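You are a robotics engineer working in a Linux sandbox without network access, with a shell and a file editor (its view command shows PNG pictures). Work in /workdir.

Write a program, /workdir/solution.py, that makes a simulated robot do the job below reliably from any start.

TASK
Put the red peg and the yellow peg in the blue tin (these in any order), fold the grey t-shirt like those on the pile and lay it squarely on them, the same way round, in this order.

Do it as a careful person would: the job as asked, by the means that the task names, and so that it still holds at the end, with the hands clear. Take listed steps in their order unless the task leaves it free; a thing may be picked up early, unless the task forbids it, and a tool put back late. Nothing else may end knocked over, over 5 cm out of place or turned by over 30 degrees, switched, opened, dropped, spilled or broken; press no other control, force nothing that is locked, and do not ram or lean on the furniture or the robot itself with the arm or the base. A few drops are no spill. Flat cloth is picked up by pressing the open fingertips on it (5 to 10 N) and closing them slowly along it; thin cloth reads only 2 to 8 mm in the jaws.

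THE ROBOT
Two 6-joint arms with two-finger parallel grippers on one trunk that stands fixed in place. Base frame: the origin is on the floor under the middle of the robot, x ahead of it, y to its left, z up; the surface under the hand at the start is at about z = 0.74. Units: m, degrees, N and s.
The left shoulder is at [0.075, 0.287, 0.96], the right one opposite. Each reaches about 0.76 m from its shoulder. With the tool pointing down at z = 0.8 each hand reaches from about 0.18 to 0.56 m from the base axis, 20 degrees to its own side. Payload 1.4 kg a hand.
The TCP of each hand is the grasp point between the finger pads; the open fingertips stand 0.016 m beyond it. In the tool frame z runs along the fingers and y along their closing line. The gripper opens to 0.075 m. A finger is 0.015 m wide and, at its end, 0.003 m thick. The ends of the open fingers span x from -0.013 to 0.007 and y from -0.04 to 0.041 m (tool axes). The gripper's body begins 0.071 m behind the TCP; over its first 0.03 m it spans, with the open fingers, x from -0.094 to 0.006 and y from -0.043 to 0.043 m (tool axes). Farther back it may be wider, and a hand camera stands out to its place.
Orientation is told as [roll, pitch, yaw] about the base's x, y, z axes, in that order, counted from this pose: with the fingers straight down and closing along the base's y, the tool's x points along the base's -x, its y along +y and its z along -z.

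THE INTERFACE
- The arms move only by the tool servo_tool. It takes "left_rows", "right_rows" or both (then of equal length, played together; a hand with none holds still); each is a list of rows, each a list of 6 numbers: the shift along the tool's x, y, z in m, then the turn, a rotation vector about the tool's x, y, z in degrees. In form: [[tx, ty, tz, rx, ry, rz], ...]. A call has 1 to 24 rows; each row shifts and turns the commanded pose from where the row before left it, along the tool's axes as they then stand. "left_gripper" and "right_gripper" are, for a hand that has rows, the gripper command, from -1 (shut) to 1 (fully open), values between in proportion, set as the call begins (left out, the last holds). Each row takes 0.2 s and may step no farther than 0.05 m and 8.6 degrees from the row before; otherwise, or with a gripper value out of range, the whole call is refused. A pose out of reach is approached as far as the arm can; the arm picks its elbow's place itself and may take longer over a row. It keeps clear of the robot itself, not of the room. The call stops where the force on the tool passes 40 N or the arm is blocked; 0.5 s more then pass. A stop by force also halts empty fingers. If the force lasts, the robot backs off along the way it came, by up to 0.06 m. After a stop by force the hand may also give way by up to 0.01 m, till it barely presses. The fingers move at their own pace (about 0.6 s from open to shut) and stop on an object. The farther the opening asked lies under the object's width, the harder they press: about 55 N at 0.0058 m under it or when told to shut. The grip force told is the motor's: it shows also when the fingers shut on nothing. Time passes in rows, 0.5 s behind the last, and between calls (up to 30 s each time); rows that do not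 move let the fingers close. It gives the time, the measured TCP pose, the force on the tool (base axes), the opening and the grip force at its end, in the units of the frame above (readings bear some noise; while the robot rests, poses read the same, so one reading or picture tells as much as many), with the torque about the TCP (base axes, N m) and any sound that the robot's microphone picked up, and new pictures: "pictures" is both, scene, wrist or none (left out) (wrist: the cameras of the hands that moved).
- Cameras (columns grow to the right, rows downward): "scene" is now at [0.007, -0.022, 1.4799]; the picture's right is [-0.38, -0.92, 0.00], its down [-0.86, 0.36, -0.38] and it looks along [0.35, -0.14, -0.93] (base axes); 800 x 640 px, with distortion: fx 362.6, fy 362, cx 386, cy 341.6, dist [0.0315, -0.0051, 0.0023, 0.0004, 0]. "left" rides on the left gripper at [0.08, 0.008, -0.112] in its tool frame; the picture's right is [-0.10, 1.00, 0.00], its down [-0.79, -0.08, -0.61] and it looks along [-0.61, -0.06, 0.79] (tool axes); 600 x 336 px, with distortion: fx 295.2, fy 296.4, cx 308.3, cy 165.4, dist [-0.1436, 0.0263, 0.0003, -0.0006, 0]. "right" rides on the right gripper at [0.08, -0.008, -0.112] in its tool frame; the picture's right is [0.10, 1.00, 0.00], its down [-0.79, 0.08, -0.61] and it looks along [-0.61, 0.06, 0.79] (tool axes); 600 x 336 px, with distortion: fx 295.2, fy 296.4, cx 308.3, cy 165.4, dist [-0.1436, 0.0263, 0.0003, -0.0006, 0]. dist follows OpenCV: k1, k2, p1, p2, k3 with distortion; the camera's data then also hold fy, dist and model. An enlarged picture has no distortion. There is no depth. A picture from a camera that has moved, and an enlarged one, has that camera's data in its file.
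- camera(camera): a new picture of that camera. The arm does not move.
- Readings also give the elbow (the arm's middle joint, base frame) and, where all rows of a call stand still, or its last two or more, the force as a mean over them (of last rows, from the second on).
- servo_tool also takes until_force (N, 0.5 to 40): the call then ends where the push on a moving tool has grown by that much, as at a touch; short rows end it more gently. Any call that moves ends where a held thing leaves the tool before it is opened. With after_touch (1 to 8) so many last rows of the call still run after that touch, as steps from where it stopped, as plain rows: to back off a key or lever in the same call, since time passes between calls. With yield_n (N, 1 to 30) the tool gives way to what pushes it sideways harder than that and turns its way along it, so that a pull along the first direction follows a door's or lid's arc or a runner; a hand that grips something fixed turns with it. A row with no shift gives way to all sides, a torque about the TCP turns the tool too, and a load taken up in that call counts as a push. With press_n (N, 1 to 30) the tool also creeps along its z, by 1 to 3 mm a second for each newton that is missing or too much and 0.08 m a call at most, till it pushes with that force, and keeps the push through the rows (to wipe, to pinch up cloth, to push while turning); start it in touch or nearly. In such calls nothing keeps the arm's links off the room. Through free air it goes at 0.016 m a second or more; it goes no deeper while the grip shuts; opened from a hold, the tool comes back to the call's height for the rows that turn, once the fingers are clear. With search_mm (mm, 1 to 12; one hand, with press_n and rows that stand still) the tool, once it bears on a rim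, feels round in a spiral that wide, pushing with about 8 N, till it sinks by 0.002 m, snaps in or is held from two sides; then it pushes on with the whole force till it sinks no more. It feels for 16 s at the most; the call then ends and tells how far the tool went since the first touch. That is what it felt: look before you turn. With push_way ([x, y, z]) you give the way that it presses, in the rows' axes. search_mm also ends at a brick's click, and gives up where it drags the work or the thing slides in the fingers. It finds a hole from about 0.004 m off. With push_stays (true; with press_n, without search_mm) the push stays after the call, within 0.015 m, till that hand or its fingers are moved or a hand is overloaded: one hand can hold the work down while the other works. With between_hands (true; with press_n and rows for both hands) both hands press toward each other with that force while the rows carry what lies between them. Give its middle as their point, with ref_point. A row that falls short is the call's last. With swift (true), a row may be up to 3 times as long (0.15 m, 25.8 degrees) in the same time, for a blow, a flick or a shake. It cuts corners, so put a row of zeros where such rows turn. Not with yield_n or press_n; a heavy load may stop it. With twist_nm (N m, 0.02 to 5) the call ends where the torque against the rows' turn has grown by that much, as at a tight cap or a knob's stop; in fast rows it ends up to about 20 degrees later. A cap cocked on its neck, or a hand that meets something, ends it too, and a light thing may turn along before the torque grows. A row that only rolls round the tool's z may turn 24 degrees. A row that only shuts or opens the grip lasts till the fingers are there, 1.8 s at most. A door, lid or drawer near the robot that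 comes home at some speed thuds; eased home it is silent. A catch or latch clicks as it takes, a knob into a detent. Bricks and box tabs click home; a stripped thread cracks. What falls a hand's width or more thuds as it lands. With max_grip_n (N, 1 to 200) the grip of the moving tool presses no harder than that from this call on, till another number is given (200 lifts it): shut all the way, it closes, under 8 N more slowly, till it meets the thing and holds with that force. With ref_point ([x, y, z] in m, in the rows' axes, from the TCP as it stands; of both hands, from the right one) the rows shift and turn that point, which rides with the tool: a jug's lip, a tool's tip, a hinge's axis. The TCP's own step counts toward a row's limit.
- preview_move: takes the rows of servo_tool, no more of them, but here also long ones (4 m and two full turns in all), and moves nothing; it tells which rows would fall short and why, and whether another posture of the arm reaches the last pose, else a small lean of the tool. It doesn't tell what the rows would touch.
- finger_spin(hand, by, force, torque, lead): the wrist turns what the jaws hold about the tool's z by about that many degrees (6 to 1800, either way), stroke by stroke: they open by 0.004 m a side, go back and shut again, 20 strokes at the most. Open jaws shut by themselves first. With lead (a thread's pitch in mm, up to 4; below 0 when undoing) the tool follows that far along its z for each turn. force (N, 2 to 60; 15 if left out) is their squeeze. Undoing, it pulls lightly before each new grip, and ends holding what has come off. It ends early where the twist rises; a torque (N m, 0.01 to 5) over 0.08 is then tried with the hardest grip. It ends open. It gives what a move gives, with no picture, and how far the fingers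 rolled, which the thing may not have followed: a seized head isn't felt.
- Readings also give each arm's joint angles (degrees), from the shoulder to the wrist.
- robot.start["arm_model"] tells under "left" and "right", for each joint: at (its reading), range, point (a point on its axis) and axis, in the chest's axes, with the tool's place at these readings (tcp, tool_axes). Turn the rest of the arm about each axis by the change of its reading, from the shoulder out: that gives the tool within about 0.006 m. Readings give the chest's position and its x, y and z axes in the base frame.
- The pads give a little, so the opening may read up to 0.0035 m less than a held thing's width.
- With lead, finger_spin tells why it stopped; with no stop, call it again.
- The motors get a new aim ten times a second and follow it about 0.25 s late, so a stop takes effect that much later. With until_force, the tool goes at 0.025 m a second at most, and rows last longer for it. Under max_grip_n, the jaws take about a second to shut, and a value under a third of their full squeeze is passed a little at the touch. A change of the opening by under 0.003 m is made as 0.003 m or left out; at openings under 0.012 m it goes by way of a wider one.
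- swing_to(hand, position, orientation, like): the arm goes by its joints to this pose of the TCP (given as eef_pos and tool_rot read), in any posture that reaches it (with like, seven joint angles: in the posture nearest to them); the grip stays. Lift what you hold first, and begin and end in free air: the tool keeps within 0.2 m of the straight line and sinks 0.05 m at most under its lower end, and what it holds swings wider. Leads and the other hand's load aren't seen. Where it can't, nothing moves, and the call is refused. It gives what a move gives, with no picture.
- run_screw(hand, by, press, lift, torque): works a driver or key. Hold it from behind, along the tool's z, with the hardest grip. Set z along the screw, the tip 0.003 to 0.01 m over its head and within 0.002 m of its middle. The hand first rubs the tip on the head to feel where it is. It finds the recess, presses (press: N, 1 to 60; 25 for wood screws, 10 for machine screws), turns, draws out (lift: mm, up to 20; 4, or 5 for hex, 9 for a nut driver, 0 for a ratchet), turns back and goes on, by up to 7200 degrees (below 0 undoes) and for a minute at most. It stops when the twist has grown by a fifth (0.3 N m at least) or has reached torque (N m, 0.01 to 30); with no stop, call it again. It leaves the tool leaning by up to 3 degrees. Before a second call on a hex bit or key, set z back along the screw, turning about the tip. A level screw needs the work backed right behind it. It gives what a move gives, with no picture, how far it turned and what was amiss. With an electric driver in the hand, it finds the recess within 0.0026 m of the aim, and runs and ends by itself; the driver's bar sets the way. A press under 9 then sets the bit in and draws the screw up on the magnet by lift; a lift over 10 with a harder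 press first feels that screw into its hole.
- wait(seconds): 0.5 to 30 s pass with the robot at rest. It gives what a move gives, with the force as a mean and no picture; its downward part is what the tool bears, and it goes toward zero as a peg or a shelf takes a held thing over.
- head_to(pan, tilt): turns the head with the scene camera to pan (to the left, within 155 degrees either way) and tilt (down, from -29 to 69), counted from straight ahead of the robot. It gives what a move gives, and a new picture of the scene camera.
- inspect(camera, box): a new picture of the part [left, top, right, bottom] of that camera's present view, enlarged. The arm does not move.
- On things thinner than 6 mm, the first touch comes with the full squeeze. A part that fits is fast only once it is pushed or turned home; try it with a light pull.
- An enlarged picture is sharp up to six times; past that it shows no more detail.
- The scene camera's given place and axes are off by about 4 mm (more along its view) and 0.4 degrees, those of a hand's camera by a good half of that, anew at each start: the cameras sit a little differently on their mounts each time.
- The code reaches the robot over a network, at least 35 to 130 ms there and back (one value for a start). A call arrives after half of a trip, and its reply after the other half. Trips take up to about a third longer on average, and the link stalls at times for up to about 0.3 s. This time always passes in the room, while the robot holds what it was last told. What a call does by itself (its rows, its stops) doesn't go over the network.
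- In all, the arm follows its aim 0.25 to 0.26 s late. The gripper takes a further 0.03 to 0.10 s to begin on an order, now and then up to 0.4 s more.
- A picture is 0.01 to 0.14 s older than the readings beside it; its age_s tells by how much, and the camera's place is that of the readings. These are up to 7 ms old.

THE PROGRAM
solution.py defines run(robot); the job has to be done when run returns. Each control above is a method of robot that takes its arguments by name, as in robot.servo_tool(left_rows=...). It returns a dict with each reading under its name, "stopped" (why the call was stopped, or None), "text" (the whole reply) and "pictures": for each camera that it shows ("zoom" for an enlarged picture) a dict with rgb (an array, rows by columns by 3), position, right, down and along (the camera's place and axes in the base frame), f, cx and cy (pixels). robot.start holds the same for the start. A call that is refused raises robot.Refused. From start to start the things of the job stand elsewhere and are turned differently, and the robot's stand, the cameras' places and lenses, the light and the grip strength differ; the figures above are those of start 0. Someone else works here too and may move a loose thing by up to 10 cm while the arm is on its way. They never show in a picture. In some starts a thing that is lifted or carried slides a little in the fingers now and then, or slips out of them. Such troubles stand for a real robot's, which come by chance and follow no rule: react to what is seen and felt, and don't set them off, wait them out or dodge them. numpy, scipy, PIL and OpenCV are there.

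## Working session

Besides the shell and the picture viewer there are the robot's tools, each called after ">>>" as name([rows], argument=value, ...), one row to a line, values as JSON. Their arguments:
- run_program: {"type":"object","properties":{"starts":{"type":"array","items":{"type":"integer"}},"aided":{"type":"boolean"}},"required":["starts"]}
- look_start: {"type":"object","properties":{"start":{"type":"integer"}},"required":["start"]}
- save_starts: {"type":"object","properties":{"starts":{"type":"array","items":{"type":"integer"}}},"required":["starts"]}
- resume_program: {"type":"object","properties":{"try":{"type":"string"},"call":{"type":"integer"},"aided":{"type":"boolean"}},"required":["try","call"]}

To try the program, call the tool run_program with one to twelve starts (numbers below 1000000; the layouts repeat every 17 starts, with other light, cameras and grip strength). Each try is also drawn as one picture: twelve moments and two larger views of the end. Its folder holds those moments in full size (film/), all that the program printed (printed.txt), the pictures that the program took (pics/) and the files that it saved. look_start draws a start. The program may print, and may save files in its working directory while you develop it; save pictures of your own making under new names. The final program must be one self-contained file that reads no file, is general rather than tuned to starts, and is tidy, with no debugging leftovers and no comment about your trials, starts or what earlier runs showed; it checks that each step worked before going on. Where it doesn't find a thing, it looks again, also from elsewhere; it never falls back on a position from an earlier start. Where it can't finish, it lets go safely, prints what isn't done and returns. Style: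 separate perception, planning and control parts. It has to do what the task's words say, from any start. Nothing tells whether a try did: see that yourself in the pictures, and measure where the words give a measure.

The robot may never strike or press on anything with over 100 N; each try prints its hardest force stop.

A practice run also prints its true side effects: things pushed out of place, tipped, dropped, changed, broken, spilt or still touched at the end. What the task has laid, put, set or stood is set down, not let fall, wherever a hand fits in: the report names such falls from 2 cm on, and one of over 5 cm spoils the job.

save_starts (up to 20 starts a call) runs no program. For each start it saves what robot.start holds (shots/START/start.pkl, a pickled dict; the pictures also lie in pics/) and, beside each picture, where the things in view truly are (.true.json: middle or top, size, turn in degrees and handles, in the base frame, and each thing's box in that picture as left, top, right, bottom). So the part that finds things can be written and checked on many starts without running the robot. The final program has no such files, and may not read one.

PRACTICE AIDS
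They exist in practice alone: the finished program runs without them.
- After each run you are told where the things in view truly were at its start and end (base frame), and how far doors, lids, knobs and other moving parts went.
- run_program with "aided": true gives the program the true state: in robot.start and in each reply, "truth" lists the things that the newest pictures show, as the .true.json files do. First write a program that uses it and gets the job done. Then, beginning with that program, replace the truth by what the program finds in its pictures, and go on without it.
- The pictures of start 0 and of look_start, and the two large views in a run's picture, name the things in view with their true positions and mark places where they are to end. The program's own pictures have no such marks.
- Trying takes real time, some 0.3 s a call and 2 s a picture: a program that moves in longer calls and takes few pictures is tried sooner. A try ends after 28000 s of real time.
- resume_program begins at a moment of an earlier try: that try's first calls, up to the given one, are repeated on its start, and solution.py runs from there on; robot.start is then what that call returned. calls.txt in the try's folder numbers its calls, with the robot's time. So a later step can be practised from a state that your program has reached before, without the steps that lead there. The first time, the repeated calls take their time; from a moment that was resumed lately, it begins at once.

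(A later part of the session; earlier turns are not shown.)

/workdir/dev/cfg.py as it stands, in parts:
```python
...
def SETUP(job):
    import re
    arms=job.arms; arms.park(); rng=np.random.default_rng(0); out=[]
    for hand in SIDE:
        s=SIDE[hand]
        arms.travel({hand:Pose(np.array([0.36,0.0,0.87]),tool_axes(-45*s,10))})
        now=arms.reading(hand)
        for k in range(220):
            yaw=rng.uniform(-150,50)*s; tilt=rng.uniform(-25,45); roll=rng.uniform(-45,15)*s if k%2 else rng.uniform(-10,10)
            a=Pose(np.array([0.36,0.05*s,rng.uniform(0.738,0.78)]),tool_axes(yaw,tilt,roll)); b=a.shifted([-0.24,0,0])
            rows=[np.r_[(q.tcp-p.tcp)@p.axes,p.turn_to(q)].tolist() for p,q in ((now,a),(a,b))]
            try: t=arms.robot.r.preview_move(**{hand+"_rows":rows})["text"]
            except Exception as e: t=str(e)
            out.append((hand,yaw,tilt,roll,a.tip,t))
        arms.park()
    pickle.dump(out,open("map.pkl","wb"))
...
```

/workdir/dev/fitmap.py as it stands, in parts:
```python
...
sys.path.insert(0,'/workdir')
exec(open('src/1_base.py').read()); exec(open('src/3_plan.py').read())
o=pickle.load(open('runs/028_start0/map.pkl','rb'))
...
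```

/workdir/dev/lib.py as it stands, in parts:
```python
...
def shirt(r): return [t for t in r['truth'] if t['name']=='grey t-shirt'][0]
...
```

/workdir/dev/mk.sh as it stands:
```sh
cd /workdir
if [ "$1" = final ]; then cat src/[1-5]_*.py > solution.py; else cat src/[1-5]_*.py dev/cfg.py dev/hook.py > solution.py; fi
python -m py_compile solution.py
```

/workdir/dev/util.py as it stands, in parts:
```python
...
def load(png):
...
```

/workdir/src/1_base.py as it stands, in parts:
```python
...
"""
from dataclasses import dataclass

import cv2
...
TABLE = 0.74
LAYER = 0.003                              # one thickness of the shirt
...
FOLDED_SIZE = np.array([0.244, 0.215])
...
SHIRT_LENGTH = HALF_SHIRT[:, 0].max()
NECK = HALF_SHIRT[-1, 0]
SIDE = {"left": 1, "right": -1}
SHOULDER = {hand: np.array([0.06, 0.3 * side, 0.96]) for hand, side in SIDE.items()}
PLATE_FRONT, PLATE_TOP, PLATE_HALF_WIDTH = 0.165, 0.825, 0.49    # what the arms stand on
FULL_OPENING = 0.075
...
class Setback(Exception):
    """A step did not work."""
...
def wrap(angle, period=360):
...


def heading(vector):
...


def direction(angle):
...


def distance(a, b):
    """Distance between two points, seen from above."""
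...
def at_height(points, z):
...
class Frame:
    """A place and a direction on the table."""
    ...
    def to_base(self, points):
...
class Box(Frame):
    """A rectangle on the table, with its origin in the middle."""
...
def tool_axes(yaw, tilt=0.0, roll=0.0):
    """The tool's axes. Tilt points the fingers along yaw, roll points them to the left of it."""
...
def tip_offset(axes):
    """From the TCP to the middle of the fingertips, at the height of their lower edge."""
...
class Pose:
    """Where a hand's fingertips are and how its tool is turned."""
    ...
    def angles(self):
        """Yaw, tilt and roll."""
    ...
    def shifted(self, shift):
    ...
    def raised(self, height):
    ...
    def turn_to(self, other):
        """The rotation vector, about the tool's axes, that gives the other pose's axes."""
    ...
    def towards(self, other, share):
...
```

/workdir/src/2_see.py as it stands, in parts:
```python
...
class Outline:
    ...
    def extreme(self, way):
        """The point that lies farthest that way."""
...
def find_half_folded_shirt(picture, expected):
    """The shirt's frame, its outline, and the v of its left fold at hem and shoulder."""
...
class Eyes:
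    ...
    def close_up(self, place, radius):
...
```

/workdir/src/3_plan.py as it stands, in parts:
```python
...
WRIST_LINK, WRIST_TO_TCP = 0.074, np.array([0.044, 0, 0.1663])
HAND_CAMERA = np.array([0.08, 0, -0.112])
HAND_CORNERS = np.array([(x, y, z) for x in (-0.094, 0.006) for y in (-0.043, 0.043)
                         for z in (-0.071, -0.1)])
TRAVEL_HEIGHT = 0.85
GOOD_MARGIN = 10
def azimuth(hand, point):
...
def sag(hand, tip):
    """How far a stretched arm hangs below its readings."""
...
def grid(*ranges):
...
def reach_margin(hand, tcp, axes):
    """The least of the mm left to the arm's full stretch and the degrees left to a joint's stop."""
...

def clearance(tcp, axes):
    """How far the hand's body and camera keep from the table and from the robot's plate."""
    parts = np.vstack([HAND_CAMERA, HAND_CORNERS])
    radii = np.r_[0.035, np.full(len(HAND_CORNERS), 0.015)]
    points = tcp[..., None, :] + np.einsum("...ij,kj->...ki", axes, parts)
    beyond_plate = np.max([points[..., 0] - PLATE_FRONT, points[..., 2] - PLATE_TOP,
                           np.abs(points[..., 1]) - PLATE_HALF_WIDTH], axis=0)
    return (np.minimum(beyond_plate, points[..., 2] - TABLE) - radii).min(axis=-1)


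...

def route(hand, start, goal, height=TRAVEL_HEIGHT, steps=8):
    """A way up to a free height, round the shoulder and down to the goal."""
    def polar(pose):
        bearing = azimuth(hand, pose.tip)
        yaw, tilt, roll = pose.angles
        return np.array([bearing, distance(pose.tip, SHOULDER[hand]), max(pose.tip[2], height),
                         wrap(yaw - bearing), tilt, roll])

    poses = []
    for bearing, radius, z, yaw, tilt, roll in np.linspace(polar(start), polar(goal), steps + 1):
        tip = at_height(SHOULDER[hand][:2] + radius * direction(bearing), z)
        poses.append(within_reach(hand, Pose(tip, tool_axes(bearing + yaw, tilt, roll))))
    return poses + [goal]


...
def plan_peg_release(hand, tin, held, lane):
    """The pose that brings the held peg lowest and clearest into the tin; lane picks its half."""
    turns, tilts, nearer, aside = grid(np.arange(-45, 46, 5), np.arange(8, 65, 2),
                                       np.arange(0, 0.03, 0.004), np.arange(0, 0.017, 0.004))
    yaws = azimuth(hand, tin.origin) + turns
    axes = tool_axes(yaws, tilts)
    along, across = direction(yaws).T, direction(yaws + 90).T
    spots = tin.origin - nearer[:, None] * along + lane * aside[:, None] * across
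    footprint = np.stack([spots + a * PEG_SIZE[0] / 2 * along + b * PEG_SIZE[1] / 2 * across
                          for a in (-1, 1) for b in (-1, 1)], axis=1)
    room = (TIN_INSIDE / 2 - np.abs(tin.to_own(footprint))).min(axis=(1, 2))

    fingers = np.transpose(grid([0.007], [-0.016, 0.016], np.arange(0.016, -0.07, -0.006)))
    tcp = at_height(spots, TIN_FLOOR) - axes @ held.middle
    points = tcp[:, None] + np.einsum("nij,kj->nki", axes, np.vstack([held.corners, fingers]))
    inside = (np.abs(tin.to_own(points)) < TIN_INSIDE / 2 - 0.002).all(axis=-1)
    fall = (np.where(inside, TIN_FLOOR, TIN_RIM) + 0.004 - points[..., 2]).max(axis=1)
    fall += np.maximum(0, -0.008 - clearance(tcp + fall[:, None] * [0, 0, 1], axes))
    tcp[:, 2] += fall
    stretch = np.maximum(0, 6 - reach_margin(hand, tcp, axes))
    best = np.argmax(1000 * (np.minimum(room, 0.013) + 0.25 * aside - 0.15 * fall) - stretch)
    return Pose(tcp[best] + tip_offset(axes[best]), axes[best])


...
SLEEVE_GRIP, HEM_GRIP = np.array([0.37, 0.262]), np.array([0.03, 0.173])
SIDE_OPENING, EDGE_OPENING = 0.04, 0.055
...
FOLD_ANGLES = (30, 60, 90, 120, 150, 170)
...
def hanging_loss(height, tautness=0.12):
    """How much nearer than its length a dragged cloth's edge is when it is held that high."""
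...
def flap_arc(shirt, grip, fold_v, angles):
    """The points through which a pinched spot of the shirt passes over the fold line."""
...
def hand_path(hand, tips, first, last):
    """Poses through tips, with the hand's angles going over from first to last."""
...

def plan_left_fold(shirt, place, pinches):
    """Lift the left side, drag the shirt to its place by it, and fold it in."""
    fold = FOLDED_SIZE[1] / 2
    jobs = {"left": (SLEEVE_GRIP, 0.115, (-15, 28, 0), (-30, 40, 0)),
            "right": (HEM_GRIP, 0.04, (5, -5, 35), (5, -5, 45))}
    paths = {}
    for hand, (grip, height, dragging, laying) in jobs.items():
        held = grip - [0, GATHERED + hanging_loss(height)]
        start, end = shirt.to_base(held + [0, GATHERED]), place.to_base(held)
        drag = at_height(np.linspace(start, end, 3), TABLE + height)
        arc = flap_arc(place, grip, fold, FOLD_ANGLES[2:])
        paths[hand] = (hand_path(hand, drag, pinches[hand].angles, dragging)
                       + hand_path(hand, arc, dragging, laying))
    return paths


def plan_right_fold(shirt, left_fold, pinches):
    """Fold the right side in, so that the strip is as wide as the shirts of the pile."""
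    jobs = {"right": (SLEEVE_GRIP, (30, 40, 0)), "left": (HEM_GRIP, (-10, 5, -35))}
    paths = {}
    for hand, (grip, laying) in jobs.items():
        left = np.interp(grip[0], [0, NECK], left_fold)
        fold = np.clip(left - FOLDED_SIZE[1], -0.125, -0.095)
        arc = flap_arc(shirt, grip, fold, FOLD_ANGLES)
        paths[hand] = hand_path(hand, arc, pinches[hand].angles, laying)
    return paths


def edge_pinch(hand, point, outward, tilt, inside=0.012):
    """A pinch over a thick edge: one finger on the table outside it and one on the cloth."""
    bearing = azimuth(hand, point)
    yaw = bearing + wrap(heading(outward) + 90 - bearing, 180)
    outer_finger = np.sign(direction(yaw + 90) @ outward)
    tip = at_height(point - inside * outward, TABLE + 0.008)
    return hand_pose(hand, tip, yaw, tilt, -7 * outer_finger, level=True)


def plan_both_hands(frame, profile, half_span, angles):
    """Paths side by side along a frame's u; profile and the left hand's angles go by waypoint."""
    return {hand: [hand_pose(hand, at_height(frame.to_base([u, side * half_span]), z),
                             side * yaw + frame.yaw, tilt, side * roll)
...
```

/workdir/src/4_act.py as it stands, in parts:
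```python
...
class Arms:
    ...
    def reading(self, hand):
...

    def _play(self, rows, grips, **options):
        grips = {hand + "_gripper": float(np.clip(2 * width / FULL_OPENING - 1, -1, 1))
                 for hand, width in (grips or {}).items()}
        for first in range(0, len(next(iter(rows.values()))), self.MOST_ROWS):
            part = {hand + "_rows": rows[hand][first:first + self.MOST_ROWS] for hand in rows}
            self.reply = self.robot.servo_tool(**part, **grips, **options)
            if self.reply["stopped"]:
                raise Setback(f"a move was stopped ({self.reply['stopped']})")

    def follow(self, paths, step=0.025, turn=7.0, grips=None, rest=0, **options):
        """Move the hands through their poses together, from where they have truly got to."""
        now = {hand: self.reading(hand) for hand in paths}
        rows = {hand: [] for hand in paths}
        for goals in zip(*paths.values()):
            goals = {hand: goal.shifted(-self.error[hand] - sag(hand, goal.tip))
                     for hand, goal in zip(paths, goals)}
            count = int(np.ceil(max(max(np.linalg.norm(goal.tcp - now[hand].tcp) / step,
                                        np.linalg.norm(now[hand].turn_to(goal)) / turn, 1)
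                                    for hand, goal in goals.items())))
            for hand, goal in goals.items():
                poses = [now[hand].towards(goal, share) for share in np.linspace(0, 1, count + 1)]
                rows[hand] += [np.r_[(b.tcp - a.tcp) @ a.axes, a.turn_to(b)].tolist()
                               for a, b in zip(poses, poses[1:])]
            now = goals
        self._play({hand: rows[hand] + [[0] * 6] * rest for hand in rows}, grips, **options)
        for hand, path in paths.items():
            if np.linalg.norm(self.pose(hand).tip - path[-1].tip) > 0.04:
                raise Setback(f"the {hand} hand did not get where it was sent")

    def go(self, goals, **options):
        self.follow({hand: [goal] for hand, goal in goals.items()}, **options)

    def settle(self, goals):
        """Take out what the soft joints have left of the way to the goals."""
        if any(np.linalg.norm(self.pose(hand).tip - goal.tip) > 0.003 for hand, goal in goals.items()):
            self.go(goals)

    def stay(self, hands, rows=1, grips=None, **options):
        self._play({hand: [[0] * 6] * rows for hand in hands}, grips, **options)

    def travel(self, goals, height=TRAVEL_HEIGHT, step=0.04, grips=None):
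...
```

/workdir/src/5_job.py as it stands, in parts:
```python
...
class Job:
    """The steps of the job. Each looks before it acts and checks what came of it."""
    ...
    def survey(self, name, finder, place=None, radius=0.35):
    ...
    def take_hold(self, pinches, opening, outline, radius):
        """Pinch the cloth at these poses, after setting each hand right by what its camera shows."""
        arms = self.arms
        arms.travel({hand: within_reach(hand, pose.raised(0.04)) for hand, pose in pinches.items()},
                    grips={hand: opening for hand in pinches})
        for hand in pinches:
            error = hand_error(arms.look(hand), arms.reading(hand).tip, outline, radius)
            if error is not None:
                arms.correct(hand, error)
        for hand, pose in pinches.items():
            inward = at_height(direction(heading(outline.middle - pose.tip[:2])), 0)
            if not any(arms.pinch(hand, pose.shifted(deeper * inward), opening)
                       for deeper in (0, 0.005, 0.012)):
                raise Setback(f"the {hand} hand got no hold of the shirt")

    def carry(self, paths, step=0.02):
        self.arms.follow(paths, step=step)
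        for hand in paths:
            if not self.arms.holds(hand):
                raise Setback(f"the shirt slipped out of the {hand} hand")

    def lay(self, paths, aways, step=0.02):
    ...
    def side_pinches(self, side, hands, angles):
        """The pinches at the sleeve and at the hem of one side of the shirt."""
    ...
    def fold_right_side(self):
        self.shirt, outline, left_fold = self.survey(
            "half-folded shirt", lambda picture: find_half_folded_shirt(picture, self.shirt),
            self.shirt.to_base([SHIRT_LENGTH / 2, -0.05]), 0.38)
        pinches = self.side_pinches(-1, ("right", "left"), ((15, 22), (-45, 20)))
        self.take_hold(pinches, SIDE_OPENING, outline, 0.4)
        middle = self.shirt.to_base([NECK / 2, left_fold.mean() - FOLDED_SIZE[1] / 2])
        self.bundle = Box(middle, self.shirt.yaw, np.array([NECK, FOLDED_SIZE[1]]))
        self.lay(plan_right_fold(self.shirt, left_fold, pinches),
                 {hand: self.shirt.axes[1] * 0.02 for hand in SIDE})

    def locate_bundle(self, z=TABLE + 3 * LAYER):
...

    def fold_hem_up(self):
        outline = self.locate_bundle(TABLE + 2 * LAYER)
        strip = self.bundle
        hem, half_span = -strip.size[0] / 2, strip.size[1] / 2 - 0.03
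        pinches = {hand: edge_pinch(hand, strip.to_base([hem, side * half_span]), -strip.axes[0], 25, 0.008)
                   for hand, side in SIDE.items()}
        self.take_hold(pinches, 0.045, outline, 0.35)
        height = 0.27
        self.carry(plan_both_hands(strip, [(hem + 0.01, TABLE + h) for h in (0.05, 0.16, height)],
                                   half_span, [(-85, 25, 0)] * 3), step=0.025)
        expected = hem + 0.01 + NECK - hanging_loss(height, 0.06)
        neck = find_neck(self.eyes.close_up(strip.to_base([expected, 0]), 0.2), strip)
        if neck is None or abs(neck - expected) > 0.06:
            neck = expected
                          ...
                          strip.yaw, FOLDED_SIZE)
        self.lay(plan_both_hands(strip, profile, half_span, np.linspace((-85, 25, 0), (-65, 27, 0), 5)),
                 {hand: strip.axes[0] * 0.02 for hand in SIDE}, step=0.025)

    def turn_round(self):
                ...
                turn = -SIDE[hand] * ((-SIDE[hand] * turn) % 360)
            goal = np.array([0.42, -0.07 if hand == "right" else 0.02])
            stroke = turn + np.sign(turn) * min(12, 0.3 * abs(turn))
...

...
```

```bash
cd /workdir && grep -n "peg tin" runs/027_start3/log.txt | cut -c1-90 | head; python - <<'EOF'
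import re
p='src/1_base.py'; s=open(p).read()
s=s.replace("PLATE_FRONT, PLATE_TOP, PLATE_HALF_WIDTH = 0.165, 0.825, 0.49    # what the arms stand on","PLATE_FRONT, PLATE_TOP, PLATE_HALF_WIDTH = 0.165, 0.877, 0.49    # the space kept round the arms' plate")
s=s.replace("from dataclasses import dataclass\n","import re\nfrom dataclasses import dataclass\n")
open(p,'w').write(s)

p='src/3_plan.py'; s=open(p).read()
s=s.replace('''HAND_CAMERA = np.array([0.08, 0, -0.112])
HAND_CORNERS = np.array([(x, y, z) for x in (-0.094, 0.006) for y in (-0.043, 0.043)
                         for z in (-0.071, -0.1)])
''','''# The outermost points of a hand in its tool frame: its camera, then its body's corners.
HAND_CORNERS = np.array([(x, side * y, z) for x, y, z in
                         ((0.097, 0.01, -0.128), (-0.092, 0.061, -0.061), (0.005, 0.061, -0.059))
                         for side in (-1, 1)])
HAND_CAMERA, CAMERA_RADIUS = np.array([0.08, 0, -0.112]), 0.035
''')
a=s.index("def clearance("); b=s.index("def route(")
s=s[:a]+'''def hand_corners(tcp, axes):
    return tcp[..., None, :] + np.einsum("...ij,kj->...ki", axes, HAND_CORNERS)


def plate_clearance(tcp, axes):
    x, y, z = np.moveaxis(hand_corners(tcp, axes), -1, 0)
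    return np.max([x - PLATE_FRONT, z - PLATE_TOP, np.abs(y) - PLATE_HALF_WIDTH], axis=0).min(axis=-1)


def table_clearance(tcp, axes):
    camera = (tcp + axes @ HAND_CAMERA)[..., 2] - CAMERA_RADIUS
    return np.minimum(camera, hand_corners(tcp, axes)[..., 2].min(axis=-1) - 0.012) - TABLE


def shortfall(hand, tcp, axes, margin=GOOD_MARGIN):
    """By how much poses miss being well within reach and clear all round; zero if they don't."""
    clearance = np.minimum(plate_clearance(tcp, axes) - 0.014, table_clearance(tcp, axes))
    return np.maximum(0, margin - reach_margin(hand, tcp, axes)) + 1000 * np.maximum(0, -clearance)


def hand_pose(hand, tip, yaw, tilt, roll=0.0, level=False, partner=None):
    """The workable pose with the fingertips at tip that is nearest to these angles.

    With level, the roll is kept, so that both fingertips meet the cloth. With partner, the
    place of the other hand's fingertips, the hand keeps to its own half of the room between.
    """
    tip = np.asarray(tip, float)
    turns, tilts, rolls = grid(np.arange(-45, 46, 5), np.arange(-24, 49, 2),
                               [0] if level else np.arange(-32, 33, 4))
    axes = tool_axes(yaw + turns, tilt + tilts, roll + rolls)
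    tcp = tip - tip_offset(axes)
    cost = (turns / 12) ** 2 + (tilts / 12) ** 2 + (rolls / 10) ** 2 + shortfall(hand, tcp, axes)
    if partner is not None:
        across = (hand_corners(tcp, axes) - tip)[..., :2] @ direction(heading(partner[:2] - tip[:2]))
        cost += 1000 * np.maximum(0, across.max(axis=1) - distance(partner, tip) / 2)
    return Pose(tip, axes[np.argmin(cost)])


def within_reach(hand, pose):
    """The pose, drawn towards the shoulder and away from the plate as far as needed."""
    inward = -0.004 * at_height(direction(azimuth(hand, pose.tip)), 0)
    while distance(pose.tip, SHOULDER[hand]) > 0.3 and reach_margin(hand, pose.tcp, pose.axes) < 4:
        pose = pose.shifted(inward)
    while plate_clearance(pose.tcp, pose.axes) < 0.01:
        pose = pose.shifted([0.003, 0, 0.002])
    return pose


'''+s[b:]
s=s.replace("fall += np.maximum(0, -0.008 - clearance(tcp + fall[:, None] * [0, 0, 1], axes))","fall += np.maximum(0, -0.008 - table_clearance(tcp + fall[:, None] * [0, 0, 1], axes))")
a=s.index("def plan_left_fold(")
s=s[:a]+'''def plan_left_fold(shirt, place, pinches):
    """Lift the left side, drag the shirt to its place by it, and fold it in."""
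    fold = FOLDED_SIZE[1] / 2
    jobs = {"left": (SLEEVE_GRIP, (0.38, 0.234), 0.115, (-15, 28, 0), (-30, 40, 0)),
            "right": (HEM_GRIP, (0.042, 0.149), 0.04, (5, -5, 35), (5, -5, 45))}
    paths = {}
    for hand, (grip, held, height, dragging, laying) in jobs.items():
        start = shirt.to_base([grip[0], grip[1] - hanging_loss(height)])
        drag = at_height(np.linspace(start, place.to_base(held), 3), TABLE + height)
        arc = flap_arc(place, grip, fold, FOLD_ANGLES[2:])
        paths[hand] = (hand_path(hand, drag, pinches[hand].angles, dragging)
                       + hand_path(hand, arc, dragging, laying))
    return paths


def plan_right_fold(shirt, left_fold, pinches):
    """Fold the right side in, so that the strip is as wide as the shirts of the pile."""
    shoulder = np.clip(np.interp(SLEEVE_GRIP[0], [0, NECK], left_fold) - FOLDED_SIZE[1], -0.125, -0.095)
    jobs = {"right": (SLEEVE_GRIP, shoulder, (30, 40, 0)), "left": (HEM_GRIP, -0.1, (35, -15, -30))}
    return {hand: hand_path(hand, flap_arc(shirt, grip, fold, FOLD_ANGLES), pinches[hand].angles, laying)
            for hand, (grip, fold, laying) in jobs.items()}


def edge_pinch(hand, point, outward, tilt, inside=0.012, lean=7, partner=None):
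    """A pinch over a thick edge: one finger on the table outside it and one on the cloth."""
    bearing = azimuth(hand, point)
    yaw = bearing + wrap(heading(outward) + 90 - bearing, 180)
    outer_finger = np.sign(direction(yaw + 90) @ outward)
    tip = at_height(point - inside * outward, TABLE + 0.008)
    return hand_pose(hand, tip, yaw, tilt, -lean * outer_finger, level=True, partner=partner)


def plan_end_pinches(outline, outward, from_side, inside, splay=0, lean=4):
    """Pinches for both hands over the end of a bundle that faces that way, next to its corners."""
    leftward = direction(wrap(heading(outward), 180) + 90)
    corners = {hand: outline.extreme((outward + side * leftward) / np.sqrt(2)) for hand, side in SIDE.items()}
    points = {}
    for hand, side in SIDE.items():
        across = corners[hand] @ leftward - side * from_side
        near = np.abs(outline.contour @ leftward - across) < 0.008
        points[hand] = across * leftward + (outline.contour[near] @ outward).max() * outward
    pinches = {}
    for (hand, side), other in zip(SIDE.items(), reversed(SIDE)):
        way = direction(heading(outward + side * np.tan(np.radians(splay)) * leftward))
        pinches[hand] = edge_pinch(hand, points[hand], way, 25, inside, lean, points[other])
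    return pinches


def plan_both_hands(frame, profile, half_span, angles):
    """Paths side by side along a frame's u; profile and the left hand's angles go by waypoint."""
    return {hand: [hand_pose(hand, at_height(frame.to_base([u, side * half_span]), z),
                             side * yaw + frame.yaw, tilt, side * roll,
                             partner=frame.to_base([u, -side * half_span]))
                   for (u, z), (yaw, tilt, roll) in zip(profile, angles)]
            for hand, side in SIDE.items()}


'''
open(p,'w').write(s)

p='src/4_act.py'; s=open(p).read()
a=s.index("    def _play("); b=s.index("    def go(")
s=s[:a]+'''    def _play(self, rows, grips, **options):
        """Play the rows; tell how many were done before one fell short."""
        grips = {hand + "_gripper": float(np.clip(2 * width / FULL_OPENING - 1, -1, 1))
                 for hand, width in (grips or {}).items()}
        count = len(next(iter(rows.values())))
        for first in range(0, count, self.MOST_ROWS):
            part = {hand + "_rows": rows[hand][first:first + self.MOST_ROWS] for hand in rows}
            self.reply = self.robot.servo_tool(**part, **grips, **options)
            if self.reply["stopped"]:
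                raise Setback(f"a move was stopped ({self.reply['stopped']})")
            short = re.search(r"as far as the arm can: row (\\d+)", self.reply["text"])
            if short:
                return first + int(short.group(1)) - 1
        return count

    def _rows(self, stages, step, turn):
        """The rows from where the hands have got to through the stages, and each row's stage."""
        now = {hand: self.reading(hand) for hand in stages[0]}
        rows, stage_of_row = {hand: [] for hand in now}, []
        for index, stage in enumerate(stages):
            goals = {hand: goal.shifted(-self.error[hand] - sag(hand, goal.tip))
                     for hand, goal in stage.items()}
            count = int(np.ceil(max(max(np.linalg.norm(goal.tcp - now[hand].tcp) / step,
                                        np.linalg.norm(now[hand].turn_to(goal)) / turn, 1)
                                    for hand, goal in goals.items())))
            for hand, goal in goals.items():
                poses = [now[hand].towards(goal, share) for share in np.linspace(0, 1, count + 1)]
                rows[hand] += [np.r_[(b.tcp - a.tcp) @ a.axes, a.turn_to(b)].tolist()
                               for a, b in zip(poses, poses[1:])]
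            stage_of_row += [index] * count
            now = goals
        return rows, stage_of_row

    def follow(self, paths, step=0.025, turn=7.0, grips=None, rest=0, **options):
        """Move the hands through their poses together; a pose that they can't reach is left out."""
        stages = [dict(zip(paths, goals)) for goals in zip(*paths.values())]
        while stages:
            rows, stage_of_row = self._rows(stages, step, turn)
            done = self._play({hand: rows[hand] + [[0] * 6] * rest for hand in rows}, grips, **options)
            stages = stages[stage_of_row[done] + 1:] if done < len(stage_of_row) else []
        for hand, path in paths.items():
            if np.linalg.norm(self.pose(hand).tip - path[-1].tip) > 0.04:
                raise Setback(f"the {hand} hand did not get where it was sent")

'''+s[b:]
open(p,'w').write(s)

p='src/5_job.py'; s=open(p).read()
s=s.replace('''        arms.travel({hand: within_reach(hand, pose.raised(0.04)) for hand, pose in pinches.items()},
                    grips={hand: opening for hand in pinches})
        for hand in pinches:
''','''        for hand, pose in pinches.items():
            arms.travel({hand: within_reach(hand, pose.raised(0.04))}, grips={hand: opening})
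''')
s=s.replace("self.arms.follow(paths, step=step)\n","self.arms.follow(paths, step=step, grips={hand: 0 for hand in paths})\n")
s=s.replace('''self.side_pinches(-1, ("right", "left"), ((15, 22), (-45, 20)))''','''dict(reversed(self.side_pinches(-1, ("right", "left"), ((15, 22), (-45, 20))).items()))''')
a=s.index("    def fold_hem_up("); b=s.index("        expected = hem + 0.01")
s=s[:a]+'''    def fold_hem_up(self):
        outline = self.locate_bundle(TABLE + 2 * LAYER)
        strip = self.bundle
        hem = -strip.size[0] / 2
        pinches = plan_end_pinches(outline, -strip.axes[0], 0.02, 0.006)
        half_span = distance(*(pose.tip for pose in pinches.values())) / 2 + 0.006
        self.take_hold(pinches, 0.04, outline, 0.35)
        height = 0.27
        self.carry(plan_both_hands(strip, [(hem + 0.01, TABLE + h) for h in (0.05, 0.16, height)],
                                   half_span, [(-85, 25, 0)] * 3), step=0.025)
'''+s[b:]
s=s.replace("np.linspace((-85, 25, 0), (-65, 27, 0), 5)","np.linspace((-85, 25, 0), (-85, 27, -15), 5)")
s=s.replace("goal = np.array([0.42, -0.07 if","goal = np.array([TWIST_X, -0.05 if")
open(p,'w').write(s)
EOF
python - <<'EOF'
import pickle
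print({round(pickle.load(open(f'/workdir/shots/{s}/start.pkl','rb'))['pictures']['scene']['f'],1):s for s in range(17)})
EOF
```

```text
5:      T ('peg tin', [0.655, 0.287, 0.744], -95.0, None) ('grey t-shirt', [[0.184, -0.262
48:      T ('peg tin', [0.667, 0.287, 0.744], -95.0, None) ('grey t-shirt', [[0.184, -0.26
81:      T ('peg tin', [0.667, 0.287, 0.744], -95.0, None) ('grey t-shirt', [[0.199, -0.18
{362.6: 0, 427.6: 1, 418.2: 2, 322.7: 3, 366.9: 4, 374.6: 5, 329.3: 6, 422.7: 7, 441.6: 8, 361.5: 9, 376.8: 10, 381.6: 11, 315.6: 12, 437.1: 13, 367.7: 14, 350.7: 15, 371.9: 16}
```

```bash
cd /workdir && cat > dev/starts.py <<'EOF'
STARTS={362.6: 0, 427.6: 1, 418.2: 2, 322.7: 3, 366.9: 4, 374.6: 5, 329.3: 6, 422.7: 7, 441.6: 8, 361.5: 9, 376.8: 10, 381.6: 11, 315.6: 12, 437.1: 13, 367.7: 14, 350.7: 15, 371.9: 16}
def which(job):
    f=job.arms.robot.r.camera(camera="scene")["pictures"]["scene"]["f"] if "scene" not in job.arms.robot.start["pictures"] else job.arms.robot.start["pictures"]["scene"]["f"]
    return STARTS.get(round(f,1))
EOF
sed -i 's#dev/cfg.py dev/hook.py#dev/starts.py dev/cfg.py dev/hook.py#' dev/mk.sh
cat > dev/cfg.py <<'EOF'
TRACE="hand_error find_flat_shirt find_half_folded_shirt find_bundle find_pile find_neck plan_work_place find_table_edge"
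WATCH=("grey t-shirt",)
STEPS=range(9)
TWIST_X=0.37
def right_alone(self):
    self.shirt, outline, left_fold = self.survey("half-folded shirt", lambda picture: find_half_folded_shirt(picture, self.shirt), self.shirt.to_base([SHIRT_LENGTH / 2, -0.05]), 0.38)
    hand="right"
    shoulder = np.clip(np.interp(SLEEVE_GRIP[0], [0, NECK], left_fold) - FOLDED_SIZE[1], -0.125, -0.095)
    middle = self.shirt.to_base([NECK / 2, left_fold.mean() - FOLDED_SIZE[1] / 2])
    self.bundle = Box(middle, self.shirt.yaw, np.array([NECK, FOLDED_SIZE[1]]))
    for grip,fold,taking,laying in ((HEM_GRIP,-0.09,(0,-25),(0,-25,-30)),(SLEEVE_GRIP,shoulder,(15,22),(30,40,0))):
        pinch=hand_pose(hand, at_height(self.shirt.to_base(grip*[1,-1]),TABLE),*taking,level=True)
        self.take_hold({hand:pinch},SIDE_OPENING,outline,0.4 if grip is HEM_GRIP else 0.15)
        self.lay({hand:hand_path(hand,flap_arc(self.shirt,grip,fold,FOLD_ANGLES),pinch.angles,laying)},{hand:self.shirt.axes[1]*0.02})
def flip_fold(self,splay=15,from_side=0.02,inside=0.004,opening=0.04):
    outline = self.locate_bundle(); bundle = self.bundle
    pinches=plan_end_pinches(outline,-bundle.axes[0],from_side,inside,splay)
    half_span = distance(*(pose.tip for pose in pinches.values())) / 2 + 0.006
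    self.take_hold(pinches, opening, outline, 0.2)
    yaw=-(pinches["right"].angles[0]-pinches["left"].angles[0])/2
    lane = Frame(np.array([0, -0.09]), 0.0)
    edge = 0.3
    start = bundle.origin[0] + bundle.size[0] / 2
    up = [(start - 0.01, 0.06), (start+0.02, 0.17), (edge + 0.28, 0.28)]
    down = [(edge + 0.26, 0.25), (edge + 0.2, 0.185), (edge + 0.13, 0.115), (edge + 0.06, 0.05), (edge, 0.02)]
    self.carry(plan_both_hands(lane, [(x, TABLE + h) for x, h in up], half_span, [(yaw, 25, 10)] * 3), step=0.025)
    self.eyes.close_up(np.array([0.6,-0.09]),0.3)
    self.bundle = Box(lane.to_base([edge - 0.015 + bundle.size[0] / 2, 0]), 0.0, bundle.size)
    self.lay(plan_both_hands(lane, [(x, TABLE + h) for x, h in down], half_span, [(yaw, 25, 30)] * 5), {hand: np.array([-0.025,0]) for hand in SIDE})
def flip_open(self):
    outline = self.locate_bundle(); bundle = self.bundle
    pinches=plan_end_pinches(outline,bundle.axes[0],0.022,0.01)
    half_span = distance(*(pose.tip for pose in pinches.values())) / 2 + 0.006
    self.take_hold(pinches, 0.05, outline, 0.2)
    lane = Frame(np.array([0, -0.09]), 0.0)
    x0=0.27
    start = bundle.origin[0] - bundle.size[0] / 2
    up = [(start + 0.01, 0.06), (start, 0.17), (x0, 0.28)]
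    down = [(x0+0.02, 0.25), (x0+0.08, 0.185), (x0+0.15, 0.115), (x0+0.22, 0.05), (x0+0.28, 0.025)]
    self.carry(plan_both_hands(lane, [(x, TABLE + h) for x, h in up], half_span, [(-85, 25, 0)] * 3), step=0.025)
    self.eyes.close_up(np.array([0.4,-0.09]),0.3)
    self.bundle = Box(lane.to_base([x0+0.295 - bundle.size[0] / 2, 0]), 0.0, bundle.size)
    self.lay(plan_both_hands(lane, [(x, TABLE + h) for x, h in down], half_span, [(-85, 25, -15)] * 5), {hand: np.array([0.025,0]) for hand in SIDE})
def SETUP(job):
    global TWIST_X
    R,F={0:(1,1),3:(2,1),7:(1,2),8:(2,2),1:(1,3),9:(2,3)}[which(job)]
    if R==2: Job.fold_right_side=right_alone
    Job.turn_over={1:flip_fold,2:flip_open,3:lambda s:flip_fold(s,45,0.004,0.002,0.036)}[F]
    if F==2: TWIST_X=0.41
def FINISH(job): job.eyes.close_up(job.bundle.origin,0.25)
EOF
sh dev/mk.sh
```

```text
(no output)
```

>>> run_program(starts=[0,3,7,8,1,9], aided=true)

```text
start 0: the program crashed; ended at 137 s after 77 calls; force stops 0; side effects: none; picture: runs/029_start0/film.png
truly, at the start (base frame, m): red peg middle [0.343, 0.074, 0.748], turned -112.0 degrees; peg tin top [0.628, 0.171, 0.744], turned -102.0 degrees; yellow peg middle [0.43, 0.079, 0.748], turned -90.0 degrees; grey t-shirt middle [0.444, -0.18, 0.742], its own corners (two of the hem, then the upper outer ends) [[0.184, -0.362, 0.742], [0.184, 0.002, 0.743], [0.571, 0.095, 0.743], [0.571, -0.455, 0.743]], the middle of its top edge [0.668, -0.18, 0.742], 100% lying open; hessian middle [0.332, 0.334, 0.759], its own corners [[0.314, 0.443, 0.743], [0.346, 0.346, 0.743], [0.417, 0.236, 0.743], [0.229, 0.319, 0.743]], 35% lying open; folded grey t-shirt middle [0.317, -0.538, 0.771], turned -91.0 degrees
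truly, at the end (base frame, m): red peg middle [0.639, 0.193, 0.752], turned -14.0 degrees; peg tin top [0.626, 0.172, 0.744], turned -101.0 degrees; yellow peg middle [0.635, 0.171, 0.752], turned -15.0 degrees; grey t-shirt middle [0.502, -0.051, 0.745], its own corners (two of the hem, then the upper outer ends) [[0.248, -0.202, 0.742], [0.25, 0.035, 0.769], [0.616, -0.049, 0.766], [0.636, -0.283, 0.742]], the middle of its top edge [0.723, -0.005, 0.742], 77% lying open; hessian middle [0.332, 0.334, 0.759], its own corners [[0.314, 0.443, 0.743], [0.346, 0.346, 0.743], [0.417, 0.236, 0.743], [0.229, 0.319, 0.743]], 35% lying open; folded grey t-shirt middle [0.317, -0.538, 0.771], turned -91.0 degrees; folded grey t-shirt middle [0.326, -0.547, 0.75], turned -93.0 degrees; short fence middle [0.53, 0.37, 0.758], turned -90.0 degrees; long fence middle [0.495, 0.635, 0.759], turned -90.0 degrees; short fence middle [0.58, 0.37, 0.758], turned -90.0 degrees; long fence middle [0.545, 0.635, 0.758], turned -90.0 degrees
SETBACK fold its right side in the right hand did not get where it was sent
Traceback (most recent call last):
  File "solution.py", line 1471, in run
    job.arms.park(); FINISH(job)
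                     ~~~~~~^^^^^
  File "solution.py", line 1415, in FINISH
    def FINISH(job): job.eyes.close_up(job.bundle.origin,0.25)
                                       ^^^^^^^^^^^^^^^^^
AttributeError: 'NoneType' object has no attribute 'origin'

start 3: the program crashed; ended at 156 s after 99 calls; force stops 0; side effects: none; picture: runs/029_start3/film.png
truly, at the start (base frame, m): red peg middle [0.313, 0.151, 0.748], turned -85.0 degrees; peg tin top [0.655, 0.287, 0.744], turned -95.0 degrees; yellow peg middle [0.406, 0.149, 0.748], turned -92.0 degrees; grey t-shirt middle [0.444, -0.08, 0.742], its own corners (two of the hem, then the upper outer ends) [[0.184, -0.262, 0.742], [0.184, 0.102, 0.743], [0.571, 0.195, 0.743], [0.571, -0.355, 0.743]], the middle of its top edge [0.668, -0.08, 0.742], 100% lying open; hessian middle [0.332, 0.434, 0.759], its own corners [[0.314, 0.543, 0.743], [0.346, 0.446, 0.743], [0.417, 0.336, 0.743], [0.229, 0.419, 0.743]], 35% lying open; short fence middle [0.53, 0.47, 0.758], turned -90.0 degrees; blue tin middle [0.655, 0.287, 0.757], turned -95.0 degrees; short fence middle [0.58, 0.47, 0.758], turned -90.0 degrees
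truly, at the end (base frame, m): red peg middle [0.673, 0.307, 0.752], turned -8.0 degrees; peg tin top [0.671, 0.286, 0.744], turned -95.0 degrees; yellow peg middle [0.678, 0.275, 0.752], turned 7.0 degrees; grey t-shirt middle [0.477, -0.015, 0.747], its own corners (two of the hem, then the upper outer ends) [[0.245, 0.001, 0.752], [0.235, 0.055, 0.767], [0.596, -0.025, 0.766], [0.562, -0.232, 0.742]], the middle of its top edge [0.698, 0.015, 0.742], 61% lying open; folded grey t-shirt middle [0.34, -0.455, 0.771], turned -88.0 degrees; hessian middle [0.332, 0.434, 0.759], its own corners [[0.314, 0.543, 0.743], [0.346, 0.446, 0.743], [0.417, 0.336, 0.743], [0.229, 0.419, 0.743]], 35% lying open; folded grey t-shirt middle [0.349, -0.461, 0.75], turned -91.0 degrees; short fence middle [0.53, 0.47, 0.758], turned -90.0 degrees; short fence middle [0.58, 0.47, 0.758], turned -90.0 degrees
SETBACK fold its right side in the right hand got no hold of the shirt
Traceback (most recent call last):
  File "solution.py", line 1471, in run
    job.arms.park(); FINISH(job)
    ~~~~~~~~~~~~~^^
  File "solution.py", line 1006, in park
    self.travel(away)
    ~~~~~~~~~~~^^^^^^
  File "solution.py", line 999, in travel
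    self.follow(paths, step=step, turn=8.0, grips=grips)
    ~~~~~~~~~~~^^^^^^^^^^^^^^^^^^^^^^^^^^^^^^^^^^^^^^^^^
  File "solution.py", line 980, in follow
    done = self._play({hand: rows[hand] + [[0] * 6] * rest for hand in rows}, grips, **options)
  File "solution.py", line 951, in _play
    raise Setback(f"a move was stopped ({self.reply['stopped']})")
<run_path>.Setback: a move was stopped (stopped in row 22 (right hand): the arm was blocked; the commanded pose is now the measured one)

start 7: the program crashed; ended at 131 s after 77 calls; force stops 0; side effects: none; picture: runs/029_start7/film.png
truly, at the start (base frame, m): red peg middle [0.335, 0.014, 0.748], turned -121.0 degrees; peg tin top [0.688, 0.079, 0.744], turned -115.0 degrees; yellow peg middle [0.402, 0.022, 0.748], turned -86.0 degrees; grey t-shirt middle [0.444, -0.23, 0.742], its own corners (two of the hem, then the upper outer ends) [[0.184, -0.412, 0.742], [0.184, -0.048, 0.743], [0.571, 0.045, 0.743], [0.571, -0.505, 0.743]], the middle of its top edge [0.668, -0.23, 0.742], 100% lying open; long fence middle [0.495, 0.585, 0.759], turned -90.0 degrees; hessian middle [0.332, 0.284, 0.759], its own corners [[0.314, 0.393, 0.743], [0.346, 0.296, 0.743], [0.417, 0.186, 0.743], [0.229, 0.269, 0.743]], 35% lying open; long fence middle [0.545, 0.585, 0.758], turned -90.0 degrees; short fence middle [0.53, 0.32, 0.758], turned -90.0 degrees; short fence middle [0.58, 0.32, 0.758], turned -90.0 degrees; casting frame leaflet middle [0.734, 0.505, 0.873], turned -90.0 degrees; folded grey t-shirt middle [0.359, -0.607, 0.771], turned -99.0 degrees; folded grey t-shirt middle [0.367, -0.623, 0.75], turned -101.0 degrees
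truly, at the end (base frame, m): red peg middle [0.695, 0.094, 0.752], turned -25.0 degrees; peg tin top [0.688, 0.079, 0.744], turned -115.0 degrees; yellow peg middle [0.686, 0.06, 0.752], turned -15.0 degrees; grey t-shirt middle [0.494, -0.136, 0.745], its own corners (two of the hem, then the upper outer ends) [[0.243, -0.289, 0.742], [0.247, -0.067, 0.763], [0.602, -0.148, 0.755], [0.623, -0.37, 0.742]], the middle of its top edge [0.714, -0.093, 0.742], 77% lying open; hessian middle [0.332, 0.284, 0.759], its own corners [[0.314, 0.393, 0.743], [0.346, 0.296, 0.743], [0.417, 0.186, 0.743], [0.229, 0.269, 0.743]], 35% lying open; folded grey t-shirt middle [0.359, -0.607, 0.771], turned -99.0 degrees; folded grey t-shirt middle [0.367, -0.623, 0.75], turned -101.0 degrees; long fence middle [0.495, 0.585, 0.759], turned -90.0 degrees; short fence middle [0.53, 0.32, 0.758], turned -90.0 degrees; long fence middle [0.545, 0.585, 0.758], turned -90.0 degrees; short fence middle [0.58, 0.32, 0.758], turned -90.0 degrees
SETBACK fold its right side in the right hand did not get where it was sent
Traceback (most recent call last):
  File "solution.py", line 1471, in run
    job.arms.park(); FINISH(job)
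                     ~~~~~~^^^^^
  File "solution.py", line 1415, in FINISH
    def FINISH(job): job.eyes.close_up(job.bundle.origin,0.25)
                                       ^^^^^^^^^^^^^^^^^
AttributeError: 'NoneType' object has no attribute 'origin'

start 8: the program ran to its end; ended at 161 s after 100 calls; force stops 0; side effects: red peg was let fall 3 cm into its place; picture: runs/029_start8/film.png
truly, at the start (base frame, m): red peg middle [0.429, 0.123, 0.748], turned -99.0 degrees; peg tin top [0.797, 0.155, 0.744], turned -57.0 degrees; yellow peg middle [0.501, 0.135, 0.748], turned -89.0 degrees; grey t-shirt middle [0.544, -0.13, 0.742], its own corners (two of the hem, then the upper outer ends) [[0.284, -0.312, 0.742], [0.284, 0.052, 0.743], [0.671, 0.145, 0.743], [0.671, -0.405, 0.743]], the middle of its top edge [0.768, -0.13, 0.742], 100% lying open; hessian middle [0.432, 0.384, 0.759], its own corners [[0.414, 0.493, 0.743], [0.446, 0.396, 0.743], [0.517, 0.286, 0.743], [0.329, 0.369, 0.743]], 35% lying open
truly, at the end (base frame, m): red peg middle [0.782, 0.152, 0.752], turned -4.0 degrees; peg tin top [0.797, 0.155, 0.744], turned -57.0 degrees; yellow peg middle [0.781, 0.134, 0.763], turned -21.0 degrees; grey t-shirt middle [0.53, -0.023, 0.746], its own corners (two of the hem, then the upper outer ends) [[0.3, -0.029, 0.761], [0.28, 0.048, 0.766], [0.634, -0.04, 0.761], [0.618, -0.244, 0.742]], the middle of its top edge [0.755, 0.001, 0.742], 65% lying open; hessian middle [0.432, 0.384, 0.759], its own corners [[0.414, 0.493, 0.743], [0.446, 0.396, 0.743], [0.517, 0.286, 0.743], [0.329, 0.369, 0.743]], 35% lying open; folded grey t-shirt middle [0.411, -0.484, 0.771], turned -96.0 degrees; folded grey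 t-shirt middle [0.419, -0.498, 0.75], turned -98.0 degrees
SETBACK fold its right side in the right hand got no hold of the shirt

start 1: the program ran to its end; ended at 281 s after 155 calls; force stops 0; side effects: none; picture: runs/029_start1/film.png
truly, at the start (base frame, m): red peg middle [0.329, 0.105, 0.748], turned 145.0 degrees; peg tin top [0.618, 0.217, 0.744], turned -102.0 degrees; yellow peg middle [0.476, 0.113, 0.748], turned -65.0 degrees; grey t-shirt middle [0.494, -0.13, 0.742], its own corners (two of the hem, then the upper outer ends) [[0.234, -0.312, 0.742], [0.234, 0.052, 0.743], [0.621, 0.145, 0.743], [0.621, -0.405, 0.743]], the middle of its top edge [0.718, -0.13, 0.742], 100% lying open; hessian middle [0.382, 0.384, 0.759], its own corners [[0.364, 0.493, 0.743], [0.396, 0.396, 0.743], [0.467, 0.286, 0.743], [0.279, 0.369, 0.743]], 35% lying open; long fence middle [0.545, 0.685, 0.759], turned -90.0 degrees; short fence middle [0.58, 0.42, 0.758], turned -90.0 degrees; long fence middle [0.595, 0.685, 0.758], turned -90.0 degrees; short fence middle [0.63, 0.42, 0.758], turned -90.0 degrees
truly, at the end (base frame, m): red peg middle [0.618, 0.221, 0.752], turned 163.0 degrees; peg tin top [0.617, 0.218, 0.744], turned -104.0 degrees; yellow peg middle [0.599, 0.19, 0.752], turned -23.0 degrees; grey t-shirt middle [0.385, -0.052, 0.751], its own corners (two of the hem, then the upper outer ends) [[0.263, -0.018, 0.745], [0.259, -0.161, 0.748], [0.378, 0.008, 0.751], [0.355, -0.098, 0.751]], the middle of its top edge [0.264, -0.04, 0.742], 29% lying open; hessian middle [0.382, 0.384, 0.759], its own corners [[0.364, 0.493, 0.743], [0.396, 0.396, 0.743], [0.467, 0.286, 0.743], [0.279, 0.369, 0.743]], 35%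 lying open; folded grey t-shirt middle [0.389, -0.505, 0.771], turned -81.0 degrees; folded grey t-shirt middle [0.403, -0.504, 0.75], turned -83.0 degrees; short fence middle [0.58, 0.42, 0.758], turned -90.0 degrees; short fence middle [0.63, 0.42, 0.758], turned -90.0 degrees
SETBACK turn it face up the left hand got no hold of the shirt

start 9: the program ran to its end; ended at 161 s after 102 calls; force stops 0; side effects: none; picture: runs/029_start9/film.png
truly, at the start (base frame, m): red peg middle [0.312, 0.053, 0.748], turned -75.0 degrees; peg tin top [0.662, 0.122, 0.744], turned -90.0 degrees; yellow peg middle [0.45, 0.089, 0.748], turned -84.0 degrees; grey t-shirt middle [0.444, -0.18, 0.742], its own corners (two of the hem, then the upper outer ends) [[0.184, -0.362, 0.742], [0.184, 0.002, 0.743], [0.571, 0.095, 0.743], [0.571, -0.455, 0.743]], the middle of its top edge [0.668, -0.18, 0.742], 100% lying open; hessian middle [0.332, 0.334, 0.759], its own corners [[0.314, 0.443, 0.743], [0.346, 0.346, 0.743], [0.417, 0.236, 0.743], [0.229, 0.319, 0.743]], 35% lying open; long fence middle [0.495, 0.635, 0.759], turned -90.0 degrees; short fence middle [0.53, 0.37, 0.758], turned -90.0 degrees; long fence middle [0.545, 0.635, 0.758], turned -90.0 degrees; short fence middle [0.58, 0.37, 0.758], turned -90.0 degrees; casting frame leaflet middle [0.734, 0.555, 0.873], turned -90.0 degrees; folded grey t-shirt middle [0.304, -0.494, 0.771], turned -85.0 degrees; folded grey t-shirt middle [0.317, -0.498, 0.75], turned -88.0 degrees
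truly, at the end (base frame, m): red peg middle [0.67, 0.141, 0.752], turned -1.0 degrees; peg tin top [0.664, 0.122, 0.744], turned -90.0 degrees; yellow peg middle [0.674, 0.112, 0.752], turned 7.0 degrees; grey t-shirt middle [0.475, -0.071, 0.746], its own corners (two of the hem, then the upper outer ends) [[0.24, -0.056, 0.756], [0.225, -0.024, 0.76], [0.587, -0.103, 0.756], [0.545, -0.284, 0.742]], the middle of its top edge [0.701, -0.053, 0.742], 61% lying open; hessian middle [0.332, 0.334, 0.759], its own corners [[0.314, 0.443, 0.743], [0.346, 0.346, 0.743], [0.417, 0.236, 0.743], [0.229, 0.319, 0.743]], 35% lying open; folded grey t-shirt middle [0.304, -0.494, 0.771], turned -85.0 degrees; folded grey t-shirt middle [0.317, -0.498, 0.75], turned -88.0 degrees; short fence middle [0.53, 0.37, 0.758], turned -90.0 degrees; long fence middle [0.495, 0.635, 0.759], turned -90.0 degrees; short fence middle [0.58, 0.37, 0.758], turned -90.0 degrees
SETBACK fold its right side in the right hand got no hold of the shirt
```

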